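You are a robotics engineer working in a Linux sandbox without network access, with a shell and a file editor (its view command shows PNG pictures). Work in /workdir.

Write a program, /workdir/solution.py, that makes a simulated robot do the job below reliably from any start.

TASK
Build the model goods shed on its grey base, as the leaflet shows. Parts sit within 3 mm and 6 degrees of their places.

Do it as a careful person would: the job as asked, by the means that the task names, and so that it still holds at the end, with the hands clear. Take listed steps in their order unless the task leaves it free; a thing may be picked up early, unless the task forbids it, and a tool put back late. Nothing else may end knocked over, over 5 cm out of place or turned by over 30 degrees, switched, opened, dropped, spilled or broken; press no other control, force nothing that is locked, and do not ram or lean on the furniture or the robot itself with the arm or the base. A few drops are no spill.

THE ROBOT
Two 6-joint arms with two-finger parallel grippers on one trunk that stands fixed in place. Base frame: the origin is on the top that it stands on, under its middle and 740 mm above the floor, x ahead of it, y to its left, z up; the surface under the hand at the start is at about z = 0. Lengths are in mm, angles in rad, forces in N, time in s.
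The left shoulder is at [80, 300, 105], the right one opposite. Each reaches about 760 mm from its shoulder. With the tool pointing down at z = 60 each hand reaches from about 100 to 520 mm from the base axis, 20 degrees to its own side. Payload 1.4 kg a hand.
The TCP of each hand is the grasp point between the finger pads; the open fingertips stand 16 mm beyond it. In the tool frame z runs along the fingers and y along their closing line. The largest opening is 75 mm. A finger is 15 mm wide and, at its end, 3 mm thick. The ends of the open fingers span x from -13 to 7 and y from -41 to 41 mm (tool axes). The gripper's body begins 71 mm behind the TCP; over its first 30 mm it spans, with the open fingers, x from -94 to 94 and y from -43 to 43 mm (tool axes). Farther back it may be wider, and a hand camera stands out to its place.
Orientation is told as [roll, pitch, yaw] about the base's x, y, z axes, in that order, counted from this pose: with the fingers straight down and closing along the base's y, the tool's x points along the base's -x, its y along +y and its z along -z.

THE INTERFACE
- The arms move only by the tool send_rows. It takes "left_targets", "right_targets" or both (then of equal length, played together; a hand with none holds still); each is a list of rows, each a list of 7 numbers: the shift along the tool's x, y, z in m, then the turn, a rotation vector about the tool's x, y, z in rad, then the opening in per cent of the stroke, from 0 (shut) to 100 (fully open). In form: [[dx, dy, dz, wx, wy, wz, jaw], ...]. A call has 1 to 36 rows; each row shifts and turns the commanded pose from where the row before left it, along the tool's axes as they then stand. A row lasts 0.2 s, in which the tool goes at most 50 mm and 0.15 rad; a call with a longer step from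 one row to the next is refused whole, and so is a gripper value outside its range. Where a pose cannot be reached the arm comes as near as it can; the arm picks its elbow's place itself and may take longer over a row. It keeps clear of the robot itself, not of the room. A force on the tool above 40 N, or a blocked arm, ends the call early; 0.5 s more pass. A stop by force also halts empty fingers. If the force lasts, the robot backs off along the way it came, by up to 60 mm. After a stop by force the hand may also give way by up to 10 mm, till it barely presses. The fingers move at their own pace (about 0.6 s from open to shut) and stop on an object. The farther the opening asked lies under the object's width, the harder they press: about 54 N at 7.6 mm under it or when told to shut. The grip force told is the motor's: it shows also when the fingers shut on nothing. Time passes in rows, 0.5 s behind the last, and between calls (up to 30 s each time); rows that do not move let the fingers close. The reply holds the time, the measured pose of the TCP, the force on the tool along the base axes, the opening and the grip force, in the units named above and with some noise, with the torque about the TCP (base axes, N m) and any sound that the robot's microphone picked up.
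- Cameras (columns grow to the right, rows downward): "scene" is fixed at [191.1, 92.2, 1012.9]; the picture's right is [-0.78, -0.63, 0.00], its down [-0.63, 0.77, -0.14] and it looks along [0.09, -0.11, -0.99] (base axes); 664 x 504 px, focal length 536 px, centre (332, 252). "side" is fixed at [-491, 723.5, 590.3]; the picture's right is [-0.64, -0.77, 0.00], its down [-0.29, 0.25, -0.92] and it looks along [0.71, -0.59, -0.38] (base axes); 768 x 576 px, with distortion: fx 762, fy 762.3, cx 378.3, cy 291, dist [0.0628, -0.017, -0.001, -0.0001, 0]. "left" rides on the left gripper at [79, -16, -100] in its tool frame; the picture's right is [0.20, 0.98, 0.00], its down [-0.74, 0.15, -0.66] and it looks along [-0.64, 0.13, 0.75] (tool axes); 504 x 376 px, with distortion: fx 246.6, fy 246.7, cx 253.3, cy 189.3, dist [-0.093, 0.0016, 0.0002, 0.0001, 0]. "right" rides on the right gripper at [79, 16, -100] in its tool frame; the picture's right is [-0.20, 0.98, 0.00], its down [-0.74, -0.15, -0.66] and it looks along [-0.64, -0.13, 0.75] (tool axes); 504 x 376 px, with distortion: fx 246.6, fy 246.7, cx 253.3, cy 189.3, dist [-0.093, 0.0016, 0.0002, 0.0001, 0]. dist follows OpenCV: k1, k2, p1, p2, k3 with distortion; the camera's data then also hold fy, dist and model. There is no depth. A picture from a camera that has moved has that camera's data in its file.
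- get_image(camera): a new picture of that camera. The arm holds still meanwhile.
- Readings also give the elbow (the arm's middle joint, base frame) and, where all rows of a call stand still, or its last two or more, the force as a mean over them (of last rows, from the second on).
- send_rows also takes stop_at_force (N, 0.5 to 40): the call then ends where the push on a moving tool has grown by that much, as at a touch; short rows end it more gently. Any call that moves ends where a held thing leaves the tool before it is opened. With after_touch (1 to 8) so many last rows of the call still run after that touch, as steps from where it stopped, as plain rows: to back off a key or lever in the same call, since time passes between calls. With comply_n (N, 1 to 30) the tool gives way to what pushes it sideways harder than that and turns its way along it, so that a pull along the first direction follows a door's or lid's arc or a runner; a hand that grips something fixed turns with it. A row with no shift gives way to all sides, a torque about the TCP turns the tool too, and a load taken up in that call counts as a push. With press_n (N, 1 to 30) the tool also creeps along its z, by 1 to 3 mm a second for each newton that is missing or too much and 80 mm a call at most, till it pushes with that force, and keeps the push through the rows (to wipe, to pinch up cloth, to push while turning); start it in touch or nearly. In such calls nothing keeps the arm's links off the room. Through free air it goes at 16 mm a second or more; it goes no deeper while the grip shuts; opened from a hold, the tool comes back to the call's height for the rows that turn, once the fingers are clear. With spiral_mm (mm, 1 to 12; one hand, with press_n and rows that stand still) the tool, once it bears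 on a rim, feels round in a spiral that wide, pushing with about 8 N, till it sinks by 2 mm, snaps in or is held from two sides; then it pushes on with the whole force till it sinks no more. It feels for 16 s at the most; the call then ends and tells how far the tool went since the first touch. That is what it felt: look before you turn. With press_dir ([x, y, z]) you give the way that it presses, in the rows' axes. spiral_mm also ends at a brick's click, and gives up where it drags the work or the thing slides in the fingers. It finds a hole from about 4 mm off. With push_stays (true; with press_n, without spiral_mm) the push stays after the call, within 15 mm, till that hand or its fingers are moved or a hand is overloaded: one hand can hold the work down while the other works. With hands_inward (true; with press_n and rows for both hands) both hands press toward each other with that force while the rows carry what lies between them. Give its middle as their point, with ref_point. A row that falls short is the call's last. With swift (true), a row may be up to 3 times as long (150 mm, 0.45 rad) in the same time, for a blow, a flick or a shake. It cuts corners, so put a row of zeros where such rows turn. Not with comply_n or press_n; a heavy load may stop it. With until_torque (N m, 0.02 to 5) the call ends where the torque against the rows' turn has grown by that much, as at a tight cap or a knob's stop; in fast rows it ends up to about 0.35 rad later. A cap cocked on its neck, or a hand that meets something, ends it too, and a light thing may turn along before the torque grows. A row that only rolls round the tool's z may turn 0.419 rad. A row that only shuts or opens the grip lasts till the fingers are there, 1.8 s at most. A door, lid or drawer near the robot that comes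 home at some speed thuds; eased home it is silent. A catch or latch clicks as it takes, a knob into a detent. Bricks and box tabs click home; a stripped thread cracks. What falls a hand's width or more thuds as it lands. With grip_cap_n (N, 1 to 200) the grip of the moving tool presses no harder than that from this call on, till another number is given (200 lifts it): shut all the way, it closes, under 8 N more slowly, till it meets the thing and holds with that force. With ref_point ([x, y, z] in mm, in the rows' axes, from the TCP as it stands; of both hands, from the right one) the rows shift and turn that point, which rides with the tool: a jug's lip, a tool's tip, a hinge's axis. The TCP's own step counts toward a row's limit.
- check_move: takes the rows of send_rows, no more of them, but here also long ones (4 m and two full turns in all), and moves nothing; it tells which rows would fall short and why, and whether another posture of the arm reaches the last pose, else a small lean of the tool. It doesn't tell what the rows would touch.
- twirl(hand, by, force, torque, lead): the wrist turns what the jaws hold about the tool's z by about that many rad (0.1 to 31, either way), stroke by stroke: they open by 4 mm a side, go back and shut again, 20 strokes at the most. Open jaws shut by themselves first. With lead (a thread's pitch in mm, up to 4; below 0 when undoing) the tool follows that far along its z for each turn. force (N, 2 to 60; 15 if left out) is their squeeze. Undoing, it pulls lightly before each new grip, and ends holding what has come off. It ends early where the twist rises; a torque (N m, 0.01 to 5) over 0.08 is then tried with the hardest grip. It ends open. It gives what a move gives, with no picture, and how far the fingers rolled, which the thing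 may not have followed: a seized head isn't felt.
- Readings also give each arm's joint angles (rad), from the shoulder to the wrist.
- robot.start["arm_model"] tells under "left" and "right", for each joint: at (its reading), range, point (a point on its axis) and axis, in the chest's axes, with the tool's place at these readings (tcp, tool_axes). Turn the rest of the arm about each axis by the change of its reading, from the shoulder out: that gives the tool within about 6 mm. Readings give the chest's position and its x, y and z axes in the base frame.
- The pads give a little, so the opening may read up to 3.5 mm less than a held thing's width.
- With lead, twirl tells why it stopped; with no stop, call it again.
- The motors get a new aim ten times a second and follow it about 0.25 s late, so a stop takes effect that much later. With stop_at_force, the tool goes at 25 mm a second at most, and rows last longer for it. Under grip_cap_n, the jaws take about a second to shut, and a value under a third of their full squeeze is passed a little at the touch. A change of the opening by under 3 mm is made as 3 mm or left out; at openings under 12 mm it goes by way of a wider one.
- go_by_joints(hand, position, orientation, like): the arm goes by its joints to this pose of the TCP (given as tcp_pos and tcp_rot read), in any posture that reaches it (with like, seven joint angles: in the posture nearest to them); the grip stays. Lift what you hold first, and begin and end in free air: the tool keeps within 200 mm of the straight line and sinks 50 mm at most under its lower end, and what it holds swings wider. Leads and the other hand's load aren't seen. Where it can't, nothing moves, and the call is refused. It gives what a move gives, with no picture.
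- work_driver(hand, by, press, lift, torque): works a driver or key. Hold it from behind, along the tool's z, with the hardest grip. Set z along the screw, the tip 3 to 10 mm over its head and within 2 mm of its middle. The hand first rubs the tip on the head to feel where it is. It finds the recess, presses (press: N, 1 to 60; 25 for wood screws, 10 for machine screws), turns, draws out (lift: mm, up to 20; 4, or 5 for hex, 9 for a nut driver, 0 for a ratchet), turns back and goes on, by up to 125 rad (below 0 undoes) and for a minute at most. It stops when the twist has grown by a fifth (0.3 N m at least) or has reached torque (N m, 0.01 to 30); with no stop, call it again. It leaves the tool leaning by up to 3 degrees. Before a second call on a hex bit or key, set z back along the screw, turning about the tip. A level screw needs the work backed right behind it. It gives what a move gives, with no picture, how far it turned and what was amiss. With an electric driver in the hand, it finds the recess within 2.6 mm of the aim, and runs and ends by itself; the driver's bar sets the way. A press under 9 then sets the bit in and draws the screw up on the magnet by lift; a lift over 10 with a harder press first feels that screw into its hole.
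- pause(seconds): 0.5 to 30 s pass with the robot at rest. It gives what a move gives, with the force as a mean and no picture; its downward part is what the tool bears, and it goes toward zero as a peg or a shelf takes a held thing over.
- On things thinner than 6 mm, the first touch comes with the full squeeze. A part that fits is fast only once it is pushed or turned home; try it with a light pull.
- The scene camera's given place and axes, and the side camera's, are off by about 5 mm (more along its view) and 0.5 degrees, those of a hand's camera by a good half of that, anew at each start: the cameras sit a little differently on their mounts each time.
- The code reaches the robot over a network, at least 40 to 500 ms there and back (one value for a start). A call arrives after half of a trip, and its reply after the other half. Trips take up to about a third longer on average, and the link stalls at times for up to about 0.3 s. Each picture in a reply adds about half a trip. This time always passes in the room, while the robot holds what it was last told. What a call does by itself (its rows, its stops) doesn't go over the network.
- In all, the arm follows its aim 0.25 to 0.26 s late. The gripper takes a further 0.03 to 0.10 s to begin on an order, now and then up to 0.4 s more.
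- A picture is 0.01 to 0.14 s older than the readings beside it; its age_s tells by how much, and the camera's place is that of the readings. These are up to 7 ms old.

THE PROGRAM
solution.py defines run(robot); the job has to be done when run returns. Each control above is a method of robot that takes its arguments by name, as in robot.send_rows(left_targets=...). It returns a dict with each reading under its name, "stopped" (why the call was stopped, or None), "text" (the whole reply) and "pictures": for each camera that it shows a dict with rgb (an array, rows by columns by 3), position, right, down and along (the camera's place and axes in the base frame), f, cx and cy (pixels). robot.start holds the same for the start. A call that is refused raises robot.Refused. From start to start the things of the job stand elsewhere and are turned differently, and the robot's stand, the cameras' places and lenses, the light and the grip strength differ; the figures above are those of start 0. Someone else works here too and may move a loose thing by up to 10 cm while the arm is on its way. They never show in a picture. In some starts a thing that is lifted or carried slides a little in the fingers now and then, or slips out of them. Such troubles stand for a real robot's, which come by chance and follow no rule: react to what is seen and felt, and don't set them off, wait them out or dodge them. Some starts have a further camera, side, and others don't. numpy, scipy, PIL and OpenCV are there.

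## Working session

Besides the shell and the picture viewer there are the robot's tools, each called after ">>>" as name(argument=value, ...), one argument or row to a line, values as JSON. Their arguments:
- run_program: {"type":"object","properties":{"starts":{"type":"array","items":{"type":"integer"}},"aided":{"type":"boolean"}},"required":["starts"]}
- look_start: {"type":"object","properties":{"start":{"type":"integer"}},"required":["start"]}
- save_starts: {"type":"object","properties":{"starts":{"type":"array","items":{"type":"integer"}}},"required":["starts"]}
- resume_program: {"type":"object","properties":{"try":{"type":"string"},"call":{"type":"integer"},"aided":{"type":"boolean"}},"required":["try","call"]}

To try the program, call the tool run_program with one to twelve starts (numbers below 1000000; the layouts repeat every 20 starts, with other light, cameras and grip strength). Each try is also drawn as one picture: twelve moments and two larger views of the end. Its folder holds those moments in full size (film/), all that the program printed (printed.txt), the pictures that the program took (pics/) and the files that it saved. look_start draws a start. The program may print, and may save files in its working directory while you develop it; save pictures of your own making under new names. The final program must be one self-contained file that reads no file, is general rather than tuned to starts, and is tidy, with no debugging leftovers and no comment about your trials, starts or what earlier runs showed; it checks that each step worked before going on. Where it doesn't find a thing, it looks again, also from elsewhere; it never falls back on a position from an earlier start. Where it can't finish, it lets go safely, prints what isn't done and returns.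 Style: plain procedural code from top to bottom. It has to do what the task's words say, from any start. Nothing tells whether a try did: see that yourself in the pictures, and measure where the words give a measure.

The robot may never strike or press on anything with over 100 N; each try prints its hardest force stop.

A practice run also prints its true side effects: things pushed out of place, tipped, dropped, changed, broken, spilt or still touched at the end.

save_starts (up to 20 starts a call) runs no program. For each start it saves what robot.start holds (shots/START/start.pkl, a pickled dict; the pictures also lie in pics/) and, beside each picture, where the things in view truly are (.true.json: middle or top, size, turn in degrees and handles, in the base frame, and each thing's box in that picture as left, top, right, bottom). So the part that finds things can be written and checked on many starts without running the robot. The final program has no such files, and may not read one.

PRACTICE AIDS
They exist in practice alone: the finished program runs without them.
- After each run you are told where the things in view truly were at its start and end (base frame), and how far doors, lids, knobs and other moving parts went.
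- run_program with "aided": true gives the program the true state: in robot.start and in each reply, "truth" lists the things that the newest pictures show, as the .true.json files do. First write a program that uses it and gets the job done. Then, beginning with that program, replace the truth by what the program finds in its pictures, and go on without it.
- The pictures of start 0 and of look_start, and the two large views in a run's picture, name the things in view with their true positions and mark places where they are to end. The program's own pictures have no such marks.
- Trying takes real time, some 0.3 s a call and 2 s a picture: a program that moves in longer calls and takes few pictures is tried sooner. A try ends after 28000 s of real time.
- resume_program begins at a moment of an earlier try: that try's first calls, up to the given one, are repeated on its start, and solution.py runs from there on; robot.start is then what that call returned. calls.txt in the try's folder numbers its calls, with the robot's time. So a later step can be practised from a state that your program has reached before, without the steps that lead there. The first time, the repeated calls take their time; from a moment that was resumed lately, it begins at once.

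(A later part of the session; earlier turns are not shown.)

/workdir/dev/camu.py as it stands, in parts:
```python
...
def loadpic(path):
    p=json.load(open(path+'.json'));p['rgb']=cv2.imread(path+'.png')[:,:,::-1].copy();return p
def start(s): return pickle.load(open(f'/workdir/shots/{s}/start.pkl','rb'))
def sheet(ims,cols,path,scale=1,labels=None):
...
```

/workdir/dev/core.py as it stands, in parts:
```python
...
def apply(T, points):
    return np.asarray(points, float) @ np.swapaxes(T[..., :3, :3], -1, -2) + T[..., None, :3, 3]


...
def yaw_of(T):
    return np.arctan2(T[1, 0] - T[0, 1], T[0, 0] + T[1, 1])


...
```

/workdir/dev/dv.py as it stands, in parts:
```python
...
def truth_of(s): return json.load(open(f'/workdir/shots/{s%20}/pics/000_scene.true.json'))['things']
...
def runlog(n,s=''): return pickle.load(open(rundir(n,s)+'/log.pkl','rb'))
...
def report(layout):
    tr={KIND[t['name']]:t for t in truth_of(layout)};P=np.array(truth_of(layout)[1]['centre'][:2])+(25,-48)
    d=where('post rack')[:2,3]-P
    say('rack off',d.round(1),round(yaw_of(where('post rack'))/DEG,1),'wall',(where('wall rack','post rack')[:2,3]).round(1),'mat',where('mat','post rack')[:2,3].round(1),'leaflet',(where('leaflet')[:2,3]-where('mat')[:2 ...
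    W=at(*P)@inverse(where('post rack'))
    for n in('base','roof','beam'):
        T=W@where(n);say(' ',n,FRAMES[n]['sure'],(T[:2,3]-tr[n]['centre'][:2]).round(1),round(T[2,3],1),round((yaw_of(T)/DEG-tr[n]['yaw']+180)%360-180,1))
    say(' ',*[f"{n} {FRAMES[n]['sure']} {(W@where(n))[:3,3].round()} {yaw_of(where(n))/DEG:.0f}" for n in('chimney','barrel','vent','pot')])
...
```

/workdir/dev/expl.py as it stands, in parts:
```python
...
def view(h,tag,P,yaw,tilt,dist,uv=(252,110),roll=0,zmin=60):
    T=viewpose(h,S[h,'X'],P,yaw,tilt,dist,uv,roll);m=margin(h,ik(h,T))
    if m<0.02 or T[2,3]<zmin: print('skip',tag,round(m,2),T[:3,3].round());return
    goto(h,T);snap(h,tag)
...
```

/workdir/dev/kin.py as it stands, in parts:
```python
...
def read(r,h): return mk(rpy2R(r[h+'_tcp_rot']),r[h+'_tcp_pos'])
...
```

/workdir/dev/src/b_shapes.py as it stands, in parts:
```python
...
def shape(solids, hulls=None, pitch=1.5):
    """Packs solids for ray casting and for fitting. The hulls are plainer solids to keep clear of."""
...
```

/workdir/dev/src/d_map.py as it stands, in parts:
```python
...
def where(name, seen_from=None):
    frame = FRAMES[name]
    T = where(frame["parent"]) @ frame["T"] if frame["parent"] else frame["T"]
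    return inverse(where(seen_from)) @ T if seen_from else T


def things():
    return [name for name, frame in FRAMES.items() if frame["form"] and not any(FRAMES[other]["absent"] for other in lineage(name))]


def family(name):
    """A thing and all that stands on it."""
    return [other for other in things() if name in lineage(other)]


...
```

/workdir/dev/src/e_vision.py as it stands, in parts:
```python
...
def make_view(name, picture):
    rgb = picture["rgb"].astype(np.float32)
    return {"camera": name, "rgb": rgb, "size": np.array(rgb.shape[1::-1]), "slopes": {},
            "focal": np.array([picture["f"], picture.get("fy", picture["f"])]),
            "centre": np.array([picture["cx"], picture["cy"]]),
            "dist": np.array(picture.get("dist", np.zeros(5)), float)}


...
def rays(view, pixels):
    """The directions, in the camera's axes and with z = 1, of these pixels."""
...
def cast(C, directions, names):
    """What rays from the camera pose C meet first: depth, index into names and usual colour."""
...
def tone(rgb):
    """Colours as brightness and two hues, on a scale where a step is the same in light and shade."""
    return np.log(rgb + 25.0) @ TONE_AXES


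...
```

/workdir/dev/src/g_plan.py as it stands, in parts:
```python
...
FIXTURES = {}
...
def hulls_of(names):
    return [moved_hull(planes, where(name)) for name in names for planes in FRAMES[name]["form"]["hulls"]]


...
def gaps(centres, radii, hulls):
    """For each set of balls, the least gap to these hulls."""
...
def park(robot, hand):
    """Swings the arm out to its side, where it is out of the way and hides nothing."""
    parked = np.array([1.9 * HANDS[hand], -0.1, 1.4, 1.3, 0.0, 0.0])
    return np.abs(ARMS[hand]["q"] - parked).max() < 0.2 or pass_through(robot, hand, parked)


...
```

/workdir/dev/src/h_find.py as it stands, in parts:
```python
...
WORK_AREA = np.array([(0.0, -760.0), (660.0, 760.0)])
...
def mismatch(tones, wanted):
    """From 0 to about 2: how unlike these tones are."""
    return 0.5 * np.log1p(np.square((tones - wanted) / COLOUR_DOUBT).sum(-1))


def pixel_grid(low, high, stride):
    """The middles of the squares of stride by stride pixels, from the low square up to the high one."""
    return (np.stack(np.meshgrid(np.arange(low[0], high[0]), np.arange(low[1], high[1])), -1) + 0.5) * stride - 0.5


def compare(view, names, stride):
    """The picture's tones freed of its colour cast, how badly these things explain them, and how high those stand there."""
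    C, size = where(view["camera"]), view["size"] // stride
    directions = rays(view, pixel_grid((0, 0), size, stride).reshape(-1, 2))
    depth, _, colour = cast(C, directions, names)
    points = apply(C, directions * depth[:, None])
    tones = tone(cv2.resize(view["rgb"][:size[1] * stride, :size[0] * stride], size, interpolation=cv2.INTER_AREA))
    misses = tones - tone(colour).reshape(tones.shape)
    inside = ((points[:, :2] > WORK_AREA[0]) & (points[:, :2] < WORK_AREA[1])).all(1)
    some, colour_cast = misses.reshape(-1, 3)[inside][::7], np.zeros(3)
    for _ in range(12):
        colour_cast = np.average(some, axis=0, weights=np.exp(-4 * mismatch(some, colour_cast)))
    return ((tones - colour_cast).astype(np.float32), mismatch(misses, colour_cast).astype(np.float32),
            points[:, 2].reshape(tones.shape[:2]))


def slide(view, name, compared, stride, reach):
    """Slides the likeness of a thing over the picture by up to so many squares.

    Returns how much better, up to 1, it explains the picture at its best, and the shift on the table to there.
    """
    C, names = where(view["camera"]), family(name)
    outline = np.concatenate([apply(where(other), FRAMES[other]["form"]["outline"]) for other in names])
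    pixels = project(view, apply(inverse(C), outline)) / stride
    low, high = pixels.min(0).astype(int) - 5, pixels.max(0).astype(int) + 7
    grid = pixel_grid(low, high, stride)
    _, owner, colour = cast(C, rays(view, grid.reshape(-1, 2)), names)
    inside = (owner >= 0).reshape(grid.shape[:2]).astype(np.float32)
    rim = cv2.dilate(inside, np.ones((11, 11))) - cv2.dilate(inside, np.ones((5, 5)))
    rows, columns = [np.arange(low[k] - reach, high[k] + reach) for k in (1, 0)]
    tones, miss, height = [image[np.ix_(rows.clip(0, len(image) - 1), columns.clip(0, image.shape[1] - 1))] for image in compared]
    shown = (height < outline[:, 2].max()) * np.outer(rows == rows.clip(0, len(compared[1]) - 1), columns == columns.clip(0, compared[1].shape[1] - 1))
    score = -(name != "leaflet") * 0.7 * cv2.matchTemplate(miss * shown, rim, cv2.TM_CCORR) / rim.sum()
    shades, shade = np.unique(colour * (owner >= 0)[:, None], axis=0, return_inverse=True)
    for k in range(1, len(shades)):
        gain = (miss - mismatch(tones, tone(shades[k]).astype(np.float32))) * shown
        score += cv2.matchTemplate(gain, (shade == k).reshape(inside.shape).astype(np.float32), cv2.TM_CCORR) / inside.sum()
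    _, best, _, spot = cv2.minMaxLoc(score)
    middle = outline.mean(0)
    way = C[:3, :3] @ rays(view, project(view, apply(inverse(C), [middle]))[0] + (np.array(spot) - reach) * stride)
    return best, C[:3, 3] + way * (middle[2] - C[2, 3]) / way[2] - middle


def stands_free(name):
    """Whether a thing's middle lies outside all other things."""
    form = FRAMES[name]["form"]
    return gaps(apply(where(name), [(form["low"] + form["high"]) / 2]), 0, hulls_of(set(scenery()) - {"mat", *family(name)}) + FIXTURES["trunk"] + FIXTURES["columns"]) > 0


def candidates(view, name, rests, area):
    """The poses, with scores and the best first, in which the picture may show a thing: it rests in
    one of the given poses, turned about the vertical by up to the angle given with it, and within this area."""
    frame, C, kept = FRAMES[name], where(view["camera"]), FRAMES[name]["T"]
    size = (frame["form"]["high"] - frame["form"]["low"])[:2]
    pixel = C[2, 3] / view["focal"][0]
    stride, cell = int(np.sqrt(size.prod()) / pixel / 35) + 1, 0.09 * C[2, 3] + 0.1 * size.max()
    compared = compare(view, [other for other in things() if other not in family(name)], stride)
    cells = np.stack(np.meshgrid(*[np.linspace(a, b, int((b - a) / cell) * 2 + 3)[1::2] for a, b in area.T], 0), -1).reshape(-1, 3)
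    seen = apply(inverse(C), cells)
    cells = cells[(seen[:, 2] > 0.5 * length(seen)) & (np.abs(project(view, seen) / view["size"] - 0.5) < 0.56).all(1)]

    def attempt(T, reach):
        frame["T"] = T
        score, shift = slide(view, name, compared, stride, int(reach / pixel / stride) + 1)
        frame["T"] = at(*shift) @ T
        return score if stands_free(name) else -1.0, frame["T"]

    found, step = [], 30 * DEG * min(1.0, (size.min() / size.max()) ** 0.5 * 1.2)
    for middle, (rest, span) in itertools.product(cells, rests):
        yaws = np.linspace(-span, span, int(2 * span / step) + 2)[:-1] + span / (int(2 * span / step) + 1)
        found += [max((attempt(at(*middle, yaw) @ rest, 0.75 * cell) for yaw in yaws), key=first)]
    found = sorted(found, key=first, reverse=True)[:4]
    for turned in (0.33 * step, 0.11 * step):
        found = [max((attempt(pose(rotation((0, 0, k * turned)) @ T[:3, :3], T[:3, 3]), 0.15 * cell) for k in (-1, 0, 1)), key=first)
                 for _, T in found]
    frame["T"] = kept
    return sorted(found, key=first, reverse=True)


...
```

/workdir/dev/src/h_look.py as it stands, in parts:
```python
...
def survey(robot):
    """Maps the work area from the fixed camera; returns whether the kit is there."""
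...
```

```bash
cd /workdir/runs; for d in 010_start100 010_start110 010_start112; do echo $d; cut -c1-200 $d/say.txt | grep "locate\|False\|rack off\| True \["; tail -5 $d/say.txt; done | cut -c1-200; cd ../dev; python - <<'E'
from dv import *
sheet([runlog(10,s)[0]['view']['rgb'] for s in('100','101','110','112')],2,'/workdir/v/a.png',1)
E
```

```text
010_start100
[61] rack off [  2.4 -13.7] 0.0 wall [ 45. 450.] mat [ 98. 225.] leaflet [151.  13.]
[61]   base False [4.6 2.7] 0.0 -1.6
[61]   roof False [-19.   63.8] 0.0 0.5
[61]   beam False [3.2 5.1] 0.0 -0.5
[61]   chimney False [607. 217.   0.] -37 barrel False [480. 108.   0.] -7 vent False [255. -83.   0.] 51 pot False [ 324. -181.    0.] -3
[77] locate post rack -> True 16.0s
[87] locate wall rack -> True 9.4s
[92] locate base -> True 5.5s
[103] locate roof -> True 11.1s
[111] locate beam -> True 7.9s
[115] locate chimney -> True 3.9s
[119] locate barrel -> True 3.6s
[122] locate vent -> True 3.3s
[133] locate pot -> True 11.5s
[133] rack off [ 4.2 -8. ] -0.1 wall [ 45.7 449.9] mat [ 98.  224.3] leaflet [149.   9.]
[133]   base True [-0.5 -0.4] -0.5 0.2
[133]   roof True [-22.7  61.8] -0.5 -0.6
[133]   beam True [ 0.3 -0.1] -0.2 0.2
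[133]   chimney True [602. 213.  -0.] -34 barrel True [474. 103.  -0.] -5 vent True [251. -87.  -0.] 51 pot True [ 320. -181.   -0.] -3
[133] rack off [ 4.2 -8. ] -0.1 wall [ 45.7 449.9] mat [ 98.  224.3] leaflet [149.   9.]
[133]   base True [-0.5 -0.4] -0.5 0.2
[133]   roof True [-22.7  61.8] -0.5 -0.6
[133]   beam True [ 0.3 -0.1] -0.2 0.2
[133]   chimney True [602. 213.  -0.] -34 barrel True [474. 103.  -0.] -5 vent True [251. -87.  -0.] 51 pot True [ 320. -181.   -0.] -3
010_start110
[57] rack off [ 4.2 -3.5] 0.0 wall [ 45. 450.] mat [ 98. 225.] leaflet [142.  30.]
[57]   base False [-1.3 -3.3] -0.0 180.0
[57]   roof False [ 0.1 -5.4] -0.0 -177.6
[57]   beam False [-1.5 -2.3] -0.0 0.4
[57]   chimney False [ 123. -177.   -0.] 27 barrel False [123. -13.  -0.] -3 vent False [140. -55.  -0.] 84 pot False [386. 101.  -0.] -3
[74] locate post rack -> True 17.6s
[80] locate wall rack -> True 6.0s
[86] locate base -> True 5.4s
[90] locate roof -> True 4.7s
[95] locate beam -> True 4.9s
[99] locate chimney -> True 4.0s
[104] locate barrel -> True 4.6s
[108] locate vent -> True 3.9s
[113] locate pot -> True 5.2s
[113] rack off [ 2.8 -6.1] 0.2 wall [ 45.7 450.4] mat [ 98.5 225.2] leaflet [143.  32.]
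[113]   base True [ 0.2 -0. ] -0.4 -0.2
[113]   roof True [-0.6 -0.4] -0.2 0.3
[113]   beam True [0.9 0.3] -0.4 -0.9
[113]   chimney True [ 125. -172.   -0.] 27 barrel True [125.  -7.  -0.] -3 vent True [143. -51.  -0.] 83 pot True [388. 103.  -0.] -2
[113] rack off [ 2.8 -6.1] 0.2 wall [ 45.7 450.4] mat [ 98.5 225.2] leaflet [143.  32.]
[113]   base True [ 0.2 -0. ] -0.4 -0.2
[113]   roof True [-0.6 -0.4] -0.2 0.3
[113]   beam True [0.9 0.3] -0.4 -0.9
[113]   chimney True [ 125. -172.   -0.] 27 barrel True [125.  -7.  -0.] -3 vent True [143. -51.  -0.] 83 pot True [388. 103.  -0.] -2
010_start112
[50] rack off [0.2 0.6] 0.0 wall [ 45. 450.] mat [ 98. 225.] leaflet [154.  -1.]
[50]   base False [-44.  -46.4] -0.0 -165.1
[50]   roof False [1.4 0.6] -0.0 -178.7
[50]   beam False [ 1.8 -1.4] -0.0 179.5
[50]   chimney False [ 453. -231.   -0.] 2 barrel False [ 408. -625.   -0.] -13 vent False [ 468. -173.   -0.] 77 pot False [ 401. -509.   -0.] -13
[64] locate post rack -> True 14.1s
[69] locate wall rack -> True 5.0s
[76] locate base -> True 6.7s
[81] locate roof -> True 4.8s
[85] locate beam -> True 4.1s
[88] locate chimney -> True 3.2s
[92] locate barrel -> True 4.0s
[96] locate vent -> True 4.3s
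[100] locate pot -> True 4.1s
[100] rack off [-0.7  2.1] -0.4 wall [ 45.2 449.4] mat [ 97.7 224.5] leaflet [153.  -1.]
[100]   base True [-32.9 -60.7] -0.4 -0.4
[100]   roof True [-0.7  0.1] -0.3 -0.0
[100]   beam True [-0.2 -0.3] -0.1 179.8
[100]   chimney True [ 451. -230.    0.] 18 barrel True [ 405. -626.   -0.] -13 vent True [ 467. -173.   -0.] 62 pot True [ 398. -509.   -0.] -11
[100] rack off [-0.7  2.1] -0.4 wall [ 45.2 449.4] mat [ 97.7 224.5] leaflet [153.  -1.]
[100]   base True [-32.9 -60.7] -0.4 -0.4
[100]   roof True [-0.7  0.1] -0.3 -0.0
[100]   beam True [-0.2 -0.3] -0.1 179.8
[100]   chimney True [ 451. -230.    0.] 18 barrel True [ 405. -626.   -0.] -13 vent True [ 467. -173.   -0.] 62 pot True [ 398. -509.   -0.] -11
```

View /workdir/v/a.png

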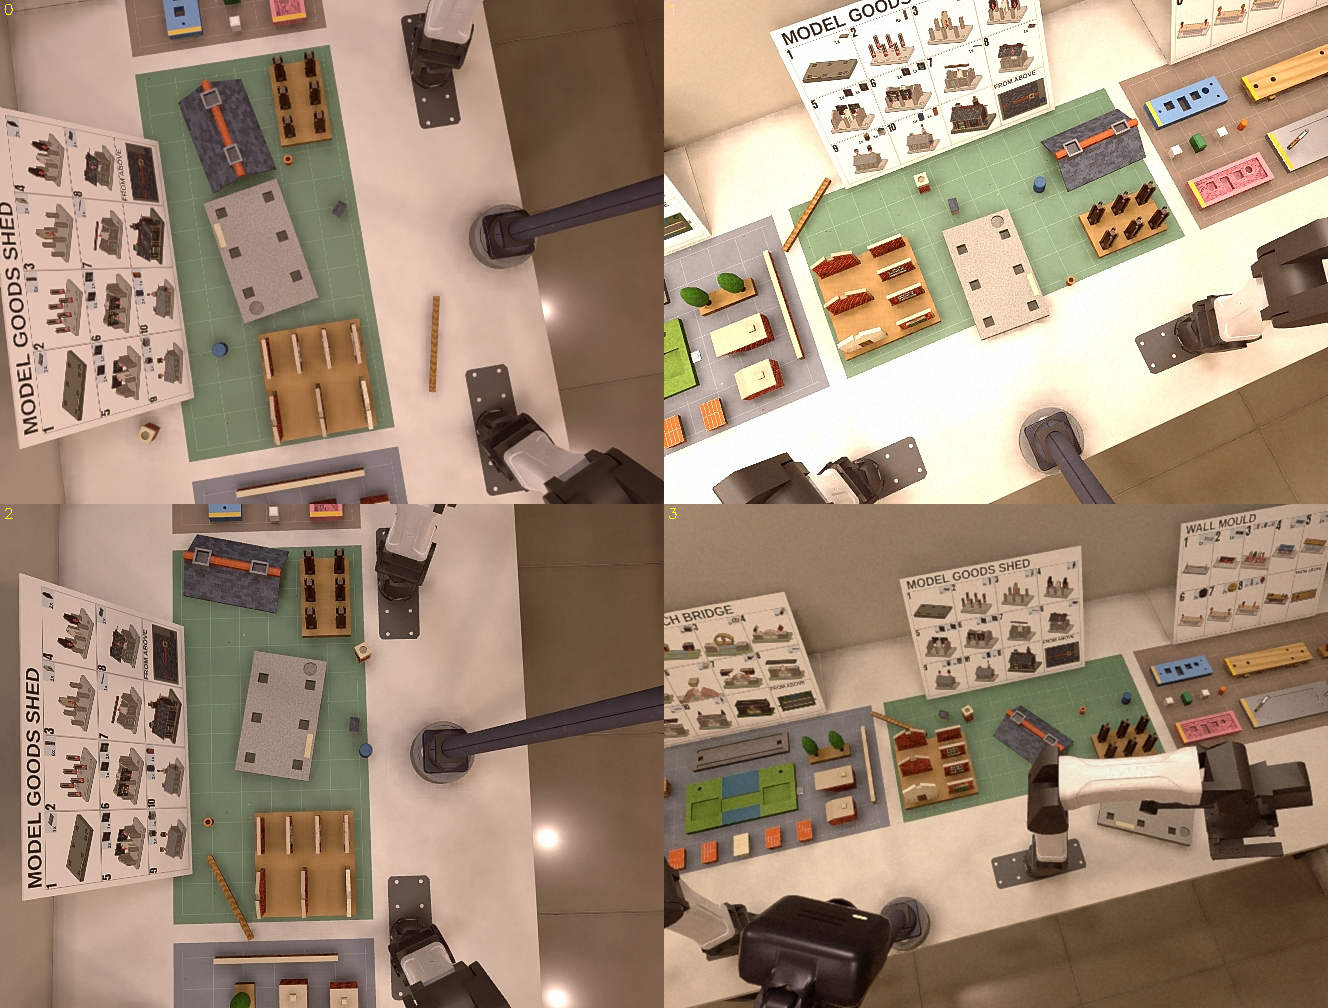

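>>> save_starts(
  starts=[200,201,202,203,204,205,206,207,208,209,210,211,212,213,214,215,216,217,218,219],
)

```text
shots/200: start.pkl, pics/000_scene.true.json, pics/000_right.true.json, pics/000_left.true.json, pics/000_side.true.json
shots/201: start.pkl, pics/000_scene.true.json, pics/000_right.true.json, pics/000_left.true.json, pics/000_side.true.json
shots/202: start.pkl, pics/000_scene.true.json, pics/000_right.true.json, pics/000_left.true.json, pics/000_side.true.json
shots/203: start.pkl, pics/000_scene.true.json, pics/000_right.true.json, pics/000_left.true.json, pics/000_side.true.json
shots/204: start.pkl, pics/000_scene.true.json, pics/000_right.true.json, pics/000_left.true.json, pics/000_side.true.json
shots/205: start.pkl, pics/000_scene.true.json, pics/000_right.true.json, pics/000_left.true.json, pics/000_side.true.json
shots/206: start.pkl, pics/000_scene.true.json, pics/000_right.true.json, pics/000_left.true.json, pics/000_side.true.json
shots/207: start.pkl, pics/000_scene.true.json, pics/000_right.true.json, pics/000_left.true.json, pics/000_side.true.json
shots/208: start.pkl, pics/000_scene.true.json, pics/000_right.true.json, pics/000_left.true.json, pics/000_side.true.json
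shots/209: start.pkl, pics/000_scene.true.json, pics/000_right.true.json, pics/000_left.true.json, pics/000_side.true.json
shots/210: start.pkl, pics/000_scene.true.json, pics/000_right.true.json, pics/000_left.true.json, pics/000_side.true.json
shots/211: start.pkl, pics/000_scene.true.json, pics/000_right.true.json, pics/000_left.true.json, pics/000_side.true.json
shots/212: start.pkl, pics/000_scene.true.json, pics/000_right.true.json, pics/000_left.true.json, pics/000_side.true.json
shots/213: start.pkl, pics/000_scene.true.json, pics/000_right.true.json, pics/000_left.true.json, pics/000_side.true.json
shots/214: start.pkl, pics/000_scene.true.json, pics/000_right.true.json, pics/000_left.true.json, pics/000_side.true.json
shots/215: start.pkl, pics/000_scene.true.json, pics/000_right.true.json, pics/000_left.true.json, pics/000_side.true.json
shots/216: start.pkl, pics/000_scene.true.json, pics/000_right.true.json, pics/000_left.true.json, pics/000_side.true.json
shots/217: start.pkl, pics/000_scene.true.json, pics/000_right.true.json, pics/000_left.true.json, pics/000_side.true.json
shots/218: start.pkl, pics/000_scene.true.json, pics/000_right.true.json, pics/000_left.true.json, pics/000_side.true.json
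shots/219: start.pkl, pics/000_scene.true.json, pics/000_right.true.json, pics/000_left.true.json, pics/000_side.true.json
```

>>> save_starts(
  starts=[220,221,222,223,224,225,226,227,228,229,230,231,232,233,234,235,236,237,238,239],
)

```text
shots/220: start.pkl, pics/000_scene.true.json, pics/000_right.true.json, pics/000_left.true.json, pics/000_side.true.json
shots/221: start.pkl, pics/000_scene.true.json, pics/000_right.true.json, pics/000_left.true.json, pics/000_side.true.json
shots/222: start.pkl, pics/000_scene.true.json, pics/000_right.true.json, pics/000_left.true.json, pics/000_side.true.json
shots/223: start.pkl, pics/000_scene.true.json, pics/000_right.true.json, pics/000_left.true.json, pics/000_side.true.json
shots/224: start.pkl, pics/000_scene.true.json, pics/000_right.true.json, pics/000_left.true.json, pics/000_side.true.json
shots/225: start.pkl, pics/000_scene.true.json, pics/000_right.true.json, pics/000_left.true.json, pics/000_side.true.json
shots/226: start.pkl, pics/000_scene.true.json, pics/000_right.true.json, pics/000_left.true.json, pics/000_side.true.json
shots/227: start.pkl, pics/000_scene.true.json, pics/000_right.true.json, pics/000_left.true.json, pics/000_side.true.json
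shots/228: start.pkl, pics/000_scene.true.json, pics/000_right.true.json, pics/000_left.true.json, pics/000_side.true.json
shots/229: start.pkl, pics/000_scene.true.json, pics/000_right.true.json, pics/000_left.true.json, pics/000_side.true.json
shots/230: start.pkl, pics/000_scene.true.json, pics/000_right.true.json, pics/000_left.true.json, pics/000_side.true.json
shots/231: start.pkl, pics/000_scene.true.json, pics/000_right.true.json, pics/000_left.true.json, pics/000_side.true.json
shots/232: start.pkl, pics/000_scene.true.json, pics/000_right.true.json, pics/000_left.true.json, pics/000_side.true.json
shots/233: start.pkl, pics/000_scene.true.json, pics/000_right.true.json, pics/000_left.true.json, pics/000_side.true.json
shots/234: start.pkl, pics/000_scene.true.json, pics/000_right.true.json, pics/000_left.true.json, pics/000_side.true.json
shots/235: start.pkl, pics/000_scene.true.json, pics/000_right.true.json, pics/000_left.true.json, pics/000_side.true.json
shots/236: start.pkl, pics/000_scene.true.json, pics/000_right.true.json, pics/000_left.true.json, pics/000_side.true.json
shots/237: start.pkl, pics/000_scene.true.json, pics/000_right.true.json, pics/000_left.true.json, pics/000_side.true.json
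shots/238: start.pkl, pics/000_scene.true.json, pics/000_right.true.json, pics/000_left.true.json, pics/000_side.true.json
shots/239: start.pkl, pics/000_scene.true.json, pics/000_right.true.json, pics/000_left.true.json, pics/000_side.true.json
```

```bash
cd /workdir/dev; python - <<'E'
from dv import *
S=list(range(200,240))
sheet([start(s)['pictures']['scene']['rgb'] for s in S],8,'/workdir/v/a.png',0.3,S)
sheet([start(s)['pictures']['left']['rgb'] for s in S],8,'/workdir/v/b.png',0.33,S)
for s in S:
    p=start(s)['pictures'];print(s,np.round(p['scene']['position']).astype(int),p['scene']['rgb'].shape[:2],round(p['scene']['f']),p['left']['rgb'].shape[:2],end=' | ')
E
```

```text
200 [ 273  -24 1035] (504, 664) 649 (376, 504) | 201 [ 110   99 1007] (504, 664) 539 (376, 504) | 202 [ -38  -30 1002] (504, 664) 691 (376, 504) | 203 [ 111   44 1050] (504, 664) 582 (376, 504) | 204 [229 198 998] (504, 664) 616 (376, 504) | 205 [  95   80 1007] (504, 664) 553 (376, 504) | 206 [ 42 110 958] (504, 664) 579 (376, 504) | 207 [  1 -82 978] (504, 664) 665 (376, 504) | 208 [  80   68 1018] (504, 664) 584 (376, 504) | 209 [ 214    9 1034] (504, 664) 541 (376, 504) | 210 [ -24   83 1032] (504, 664) 621 (376, 504) | 211 [ -2 161 961] (504, 664) 576 (376, 504) | 212 [-174 -142 1091] (504, 664) 507 (376, 504) | 213 [ 236  -69 1019] (504, 664) 575 (376, 504) | 214 [ -36   56 1003] (504, 664) 652 (376, 504) | 215 [ 127   63 1011] (504, 664) 612 (376, 504) | 216 [ -21 -112  956] (504, 664) 588 (376, 504) | 217 [ 128   60 1016] (504, 664) 546 (376, 504) | 218 [ 60 152 984] (504, 664) 555 (376, 504) | 219 [144 160 999] (504, 664) 551 (376, 504) | 220 [ 120  -32 1009] (504, 664) 614 (376, 504) | 221 [ 299   58 1036] (504, 664) 568 (376, 504) | 222 [  30  108 1010] (504, 664) 562 (376, 504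) | 223 [  67   74 1034] (504, 664) 579 (376, 504) | 224 [ 231    5 1032] (504, 664) 639 (376, 504) | 225 [ 90 156 990] (504, 664) 547 (376, 504) | 226 [ 55  31 973] (504, 664) 662 (376, 504) | 227 [ 214  -17 1028] (504, 664) 549 (376, 504) | 228 [ 17 109 993] (504, 664) 596 (376, 504) | 229 [  7   9 985] (504, 664) 692 (376, 504) | 230 [  10   46 1045] (504, 664) 640 (376, 504) | 231 [ 395   56 1021] (504, 664) 529 (376, 504) | 232 [-168 -194 1095] (504, 664) 542 (376, 504) | 233 [-126  -94 1307] (504, 664) 692 (376, 504) | 234 [ 204   77 1047] (504, 664) 605 (376, 504) | 235 [-43 -57 959] (504, 664) 650 (376, 504) | 236 [-29  12 972] (504, 664) 642 (376, 504) | 237 [ 128   60 1016] (504, 664) 546 (376, 504) | 238 [ 107   12 1015] (504, 664) 650 (376, 504) | 239 [-15 -36 977] (504, 664) 683 (376, 504) | 
```

View /workdir/v/a.png

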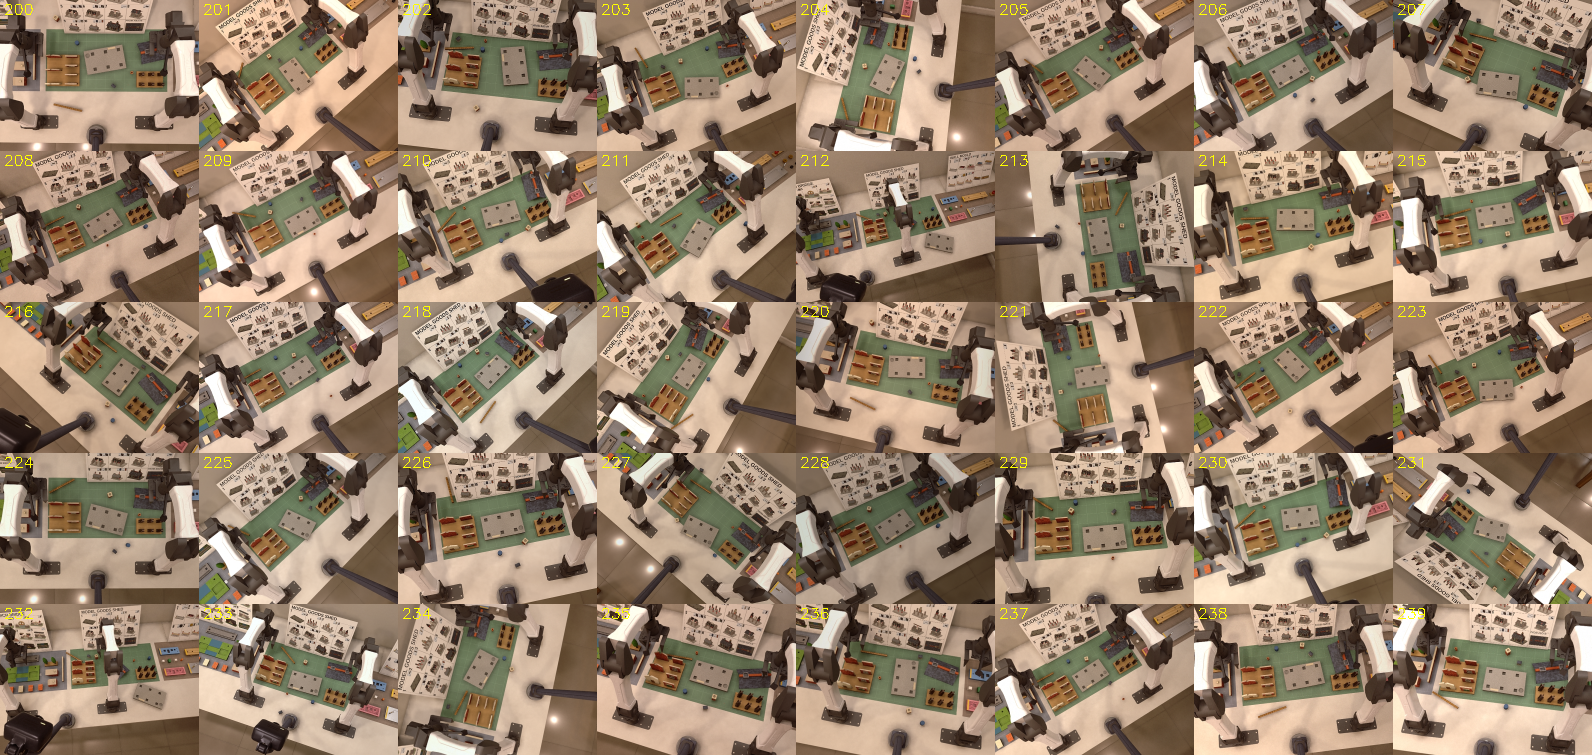

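View /workdir/v/b.png

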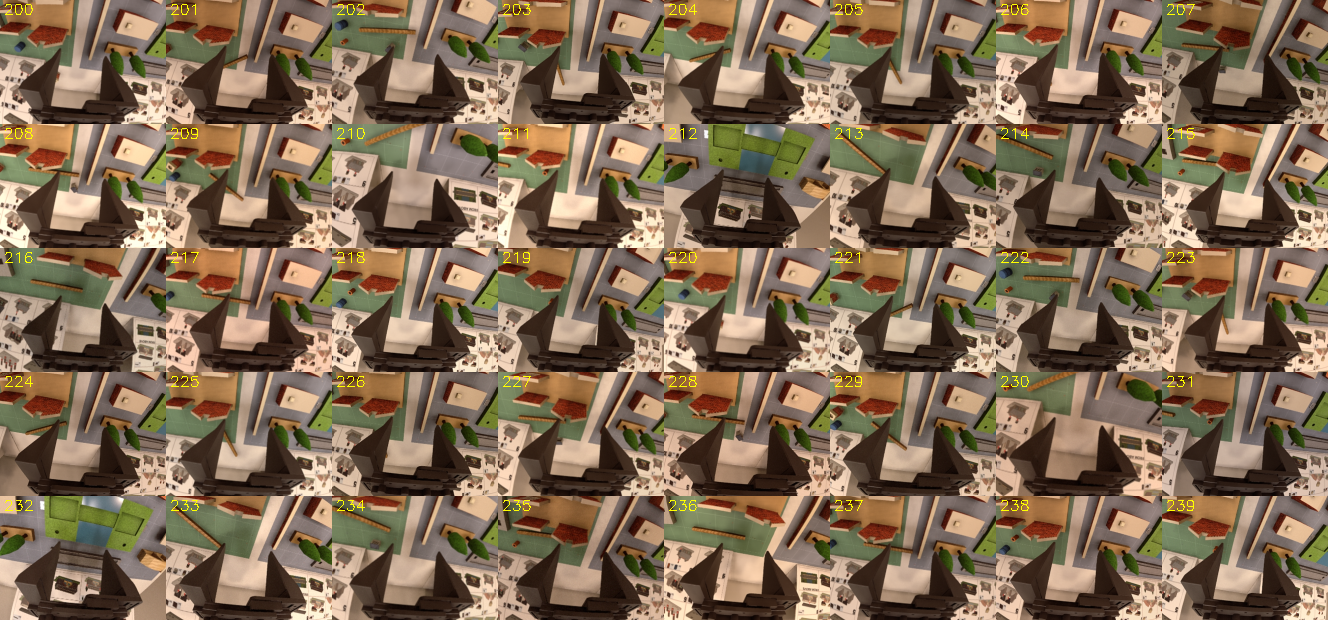

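```bash
cd /workdir/runs; ls 010_start101 010_start101/pics 010_start101/film; cd ../dev; python - <<'E'
from dv import *
fs=sorted(glob.glob('/workdir/runs/010_start101/pics/*.png'))
sheet([cv2.imread(f)[:,:,::-1] for f in fs],3,'/workdir/v/a.png',0.6,[f[-14:] for f in fs])
E
```

```text
010_start101:
calls.txt
film
film.png
log.pkl
pics
printed.txt
say.txt
solution.py

010_start101/film:
00_0s.png
01_0s.png
02_8s.png
03_8s.png
04_8s.png
05_14s.png
06_14s.png
07_14s.png
08_14s.png
09_14s.png
10_14s.png
11_14s.png

010_start101/pics:
000_left.json
000_left.png
000_right.json
000_right.png
000_scene.json
000_scene.png
000_side.json
000_side.png
007_scene.json
007_scene.png
```

View /workdir/v/a.png

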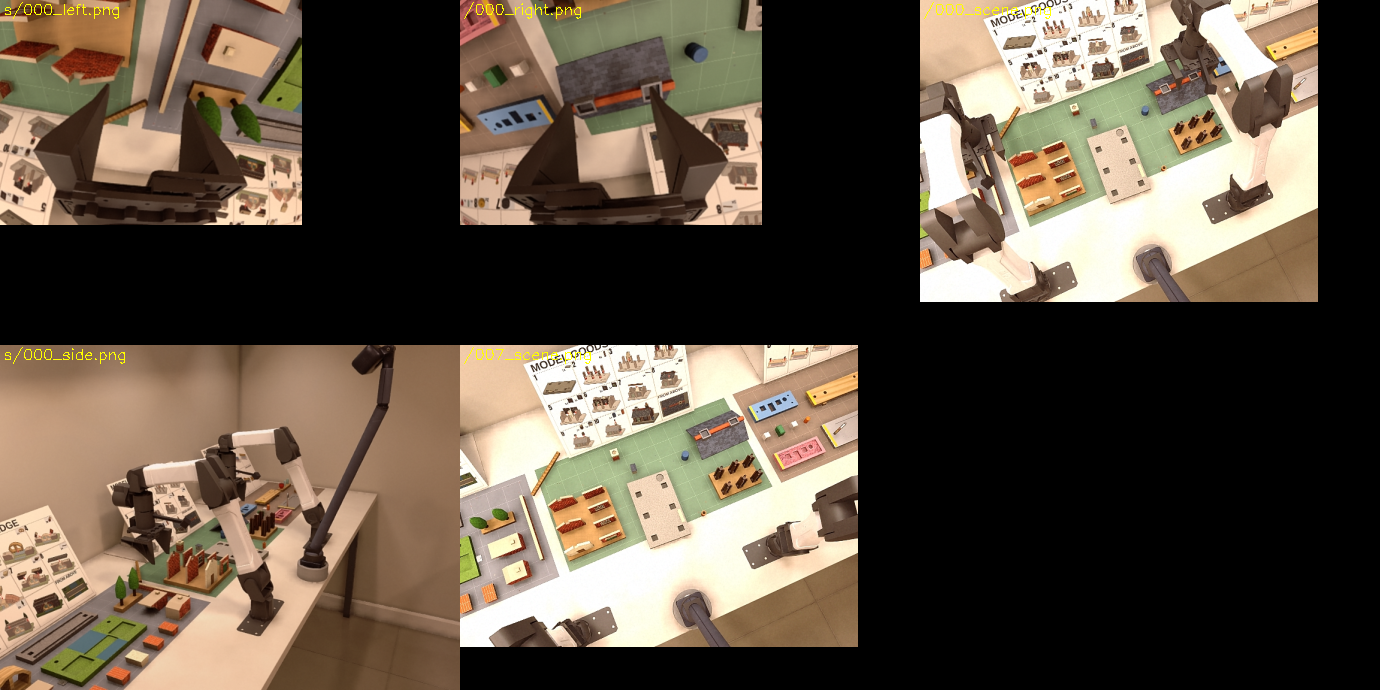

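```bash
cd /workdir/dev; python - <<'E'
p='src/h_find.py';s=open(p).read()
a=s.index('def compare(');b=s.index('def slide(')
s=s[:a]+'''def exposed(colours, gain):
    """The tones that usual colours get in a picture with this gain for red, green and blue."""
    return tone(np.minimum((colours + 25.0) * gain - 25, 255)).astype(np.float32)


def colour_gain(rgb, choices):
    """The gain under which most pixels show their colour of one of the choices, and each choice shows."""
    def worth(gain):
        return sum(np.exp(-4 * mismatch(tone(rgb), exposed(colours, gain))).sum() ** 0.5 for colours in choices)

    best = max(np.concatenate([((rgb + 25) / (colours + 25))[::len(rgb) // 40 + 1] for colours in choices]), key=worth)
    for size in (0.06, 0.03):
        best = max([best, *best * np.exp(RANDOM.normal(0, size, (25, 1)) + RANDOM.normal(0, size / 4, (25, 3)))], key=worth)
    return best


def compare(view, names, stride):
    """The picture's tones, how badly these things explain them, how high those stand there, and the colour gain."""
    C, size = where(view["camera"]), view["size"] // stride
    directions = rays(view, pixel_grid((0, 0), size, stride).reshape(-1, 2))
    depth, _, colours = cast(C, directions, names)
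    points = apply(C, directions * depth[:, None])
    rgb = cv2.resize(view["rgb"][:size[1] * stride, :size[0] * stride], size, interpolation=cv2.INTER_AREA)
    inside = np.flatnonzero(((points[:, :2] > WORK_AREA[0]) & (points[:, :2] < WORK_AREA[1])).all(1))
    some = RANDOM.choice(inside, 3000) if len(inside) else np.arange(len(points))
    choices = [colours[some]] if "mat" in names else [colours[some], np.array(PAINTS["mat"][0])]
    gain = colour_gain(rgb.reshape(-1, 3)[some], choices)
    tones = tone(rgb)
    return (tones, mismatch(tones, exposed(colours, gain).reshape(tones.shape)), points[:, 2].reshape(tones.shape[:2])), gain


'''+s[b:]
s=s.replace('def slide(view, name, compared, stride, reach):','def slide(view, name, compared, gain, stride, reach):')
s=s.replace('''        gain = (miss - mismatch(tones, tone(shades[k]).astype(np.float32))) * shown
        score += cv2.matchTemplate(gain,''','''        better = (miss - mismatch(tones, exposed(shades[k], gain))) * shown
        score += cv2.matchTemplate(better,''')
s=s.replace('''    shades, shade = np.unique(colour * (owner >= 0)[:, None], axis=0, return_inverse=True)
    for k in range(1, len(shades)):''','''    _, firsts, shade = np.unique(colour @ (1, 512, 512 ** 2) * (owner >= 0), return_index=True, return_inverse=True)
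    for k in range(1, len(firsts)):''').replace('exposed(shades[k], gain)','exposed(colour[firsts[k]], gain)')
a=s.index('def stands_free(');b=s.index('def candidates(')
s=s[:a]+s[b:]
s=s.replace('''    compared = compare(view, [other for other in things() if other not in family(name)], stride)
''','''    others = [other for other in things() if other not in family(name)]
    compared, gain = compare(view, others, stride)
    taken = hulls_of(set(others) - {"mat"}) + FIXTURES["trunk"] + FIXTURES["columns"]
''')
s=s.replace('''        score, shift = slide(view, name, compared, stride, int(reach / pixel / stride) + 1)
        frame["T"] = at(*shift) @ T
        return score if stands_free(name) else -1.0, frame["T"]
''','''        score, shift = slide(view, name, compared, gain, stride, int(reach / pixel / stride) + 1)
        T = at(*shift) @ T
        free = score > 0 and gaps(apply(T, [frame["form"]["outline"].mean(0)]), 0, taken) > 0
        return score if free else -1.0, T
''')
open(p,'w').write(s)
p='src/g_plan.py';s=open(p).read()
s=s.replace('[1.9 * HANDS[hand], -0.1','[2.3 * HANDS[hand], -0.1')
open(p,'w').write(s)
E
cat > t2.py <<'E'
from dv import *
import dv,cProfile,pstats
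class R:
    class Refused(Exception):pass
dv.set_aim=lambda r,h:None
s=int(sys.argv[1]);R.start=start(s%20)
from camu import loadpic
p=loadpic(sorted(glob.glob(f'/workdir/runs/010_start{s}/pics/*_scene.png'))[1][:-4]);R.start['pictures']['scene']=p
dv.overview=lambda r:[make_view('scene camera',p)]
pr=cProfile.Profile();pr.enable();survey(R);pr.disable();report(s)
pstats.Stats(pr).sort_stats('tottime').print_stats(8)
E
python t2.py 101 | cut -c1-180
```

```text
  fit None {'left finger -1': (85, 0.75), 'left finger 1': (79, 0.68)} 0.1s
  fit None {'right finger -1': (77, 0.82), 'right finger 1': (77, 0.7)} 0.1s
seek mat -> True 0.6s
seek leaflet -> True 0.3s
seek base -> True 5.6s
seek roof -> True 6.9s
seek beam -> True 8.3s
seek chimney -> True 2.3s
seek barrel -> True 1.4s
seek vent -> True 3.0s
seek pot -> True 1.4s
rack off [-0.4 -2.8] 0.0 wall [ 45. 450.] mat [ 98. 225.] leaflet [ 147. -187.]
  base False [-1.   4.3] 0.0 -0.1
  roof False [-0.3  8.5] 0.0 -178.4
  beam False [0.6 5.6] 0.0 179.5
  chimney False [491.  33.   0.] -1 barrel False [ 408. -161.    0.] -3 vent False [430.  -2.   0.] -7 pot False [ 225. -136.    0.] -10
         4069869 function calls (3570231 primitive calls) in 30.015 seconds

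   Ordered by: internal time
   List reduced from 362 to 8 due to restriction <8>

   ncalls  tottime  percall  cumtime  percall filename:lineno(function)
   105592    9.691    0.000    9.691    0.000 {method 'reduce' of 'numpy.ufunc' objects}
    18071    5.731    0.000    5.731    0.000 {matchTemplate}
     3665    3.103    0.001   10.566    0.003 /workdir/dev/src/e_vision.py:47(cast)
    94917    2.833    0.000    3.405    0.000 /workdir/dev/src/e_vision.py:24(distort)
     3640    2.019    0.001   23.368    0.006 /workdir/dev/src/h_find.py:50(slide)
    15440    1.887    0.000    4.325    0.000 /workdir/dev/src/h_find.py:9(mismatch)
     7297    0.473    0.000    3.644    0.000 /workdir/dev/src/e_vision.py:38(rays)
```

```bash
cd /workdir/dev; python - <<'E'
p='src/h_find.py';s=open(p).read()
s=s.replace('''        free = score > 0 and gaps(''','''        free = score > 0 and (T[:2, 3] > area[0]).all() and (T[:2, 3] < area[1]).all() and gaps(''')
open(p,'w').write(s)
E
cat > t3.py <<'E'
from dv import *
import dv
dv.say=lambda *a:None
class R:
    class Refused(Exception):pass
dv.set_aim=lambda r,h:None
from camu import loadpic
_seek=dv.seek
dv.seek=lambda v,n,a:_seek(v,n,a) if n in('mat','leaflet') else None
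for l in range(20):
    out=[]
    for s in (l,200+l,220+l,100+l):
        if s//100==1:
            f=sorted(glob.glob(f'/workdir/runs/010_start{s}/pics/*_scene.png'))
            if not f: continue
            p=loadpic(f[1][:-4]);R.start=start(l)
        else: R.start=start(s);p=R.start['pictures']['scene']
        R.start['pictures']['scene']=p;dv.overview=lambda r:[make_view('scene camera',p)];FRAMES.clear();COV[:]=0
        ok=survey(R);P=np.array(truth_of(l)[1]['centre'][:2])+(25,-48)
        out.append(f"{(where('post rack')[:2,3]-P).round().astype(int)} {(where('leaflet')[:2,3]-where('mat')[:2,3]).round().astype(int)} {yaw_of(where('leaflet'))/DEG:.0f}" if ok else 'none')
    print(l,' | '.join(out),flush=True)
E
python t3.py
```

```text
0 [ 9 -7] [145  19] 0 | [-6  1] [152   9] 0 | [-11   4] [145  11] 0 | [ 3 -7] [150   6] 0
1 [13  6] [165   0] 0 | [10 -8] [167   5] 0 | [6 6] [163   3] 0 | [ 0 -3] [ 162 -101] 0
2 [6 2] [162   7] 0 | [15  2] [167   4] 0 | [4 8] [157  -4] 0
3 [-4 11] [151 -64] 2 | [ -2 -13] [152 -49] 2 | [2 5] [152 -69] 2
4 [-1  1] [ 147 -104] 0 | [-2 -7] [ 142 -101] 0 | [-2  2] [ 150 -105] 0
5 [ 7 -3] [160   2] 0 | [3 3] [164   1] 0 | [  1 -13] [166  -1] 0
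6 [ -4 -19] [122  13] 0 | [-4  7] [125   8] 0 | [ 2 -3] [122   5] 0
7 [-1 -6] [136 -75] 2 | [ 5 -2] [137 -75] 0 | [ 6 -4] [139 -73] 2
8 [-8 13] [164   4] 0 | [ -4 -19] [160  17] 0 | [21 -7] [161  11] 0
9 [-3 -1] [150 -22] 0 | [5 4] [147 -20] 0 | [-6  9] [151 -21] 0
10 [11 -8] [146  25] 2 | [ 5 -4] [146  29] 2 | [-2 -4] [138  30] 2 | [ 4 -3] [142  30] 0
11 [-2 10] [144 -45] 5 | [-2  1] [136 -42] 2 | [ 0 -4] [144 -41] 5
12 [-13  -9] [155   3] 0 | [ 5 16] [155  -2] 0 | [ 0 -4] [150  -1] 0 | [2 4] [150  -3] 0
13 [-12  -8] [163   0] 0 | [3 1] [162   4] 0 | [10  4] [160   1] 0
14 [ 17 -10] [166   1] 0 | [ 0 -1] [158  10] 0 | [-1  1] [158   4] 0
15 [-4 -1] [160   3] 0 | [2 7] [159   3] 0 | [ 3 -4] [162   3] 0
16 [ 7 13] [162  13] 0 | [ 5 14] [160   8] 0 | [-10   9] [159   2] 0
17 [13  2] [161   5] 0 | [  1 -15] [164   1] 0 | [4 4] [159   9] 0
18 [-12  15] [167   2] -2 | [3 4] [161  10] 0 | [1 3] [164  -2] 0
19 [-10   6] [162  -3] 0 | [4 0] [155  -2] 0 | [8 5] [171   2] -2
```

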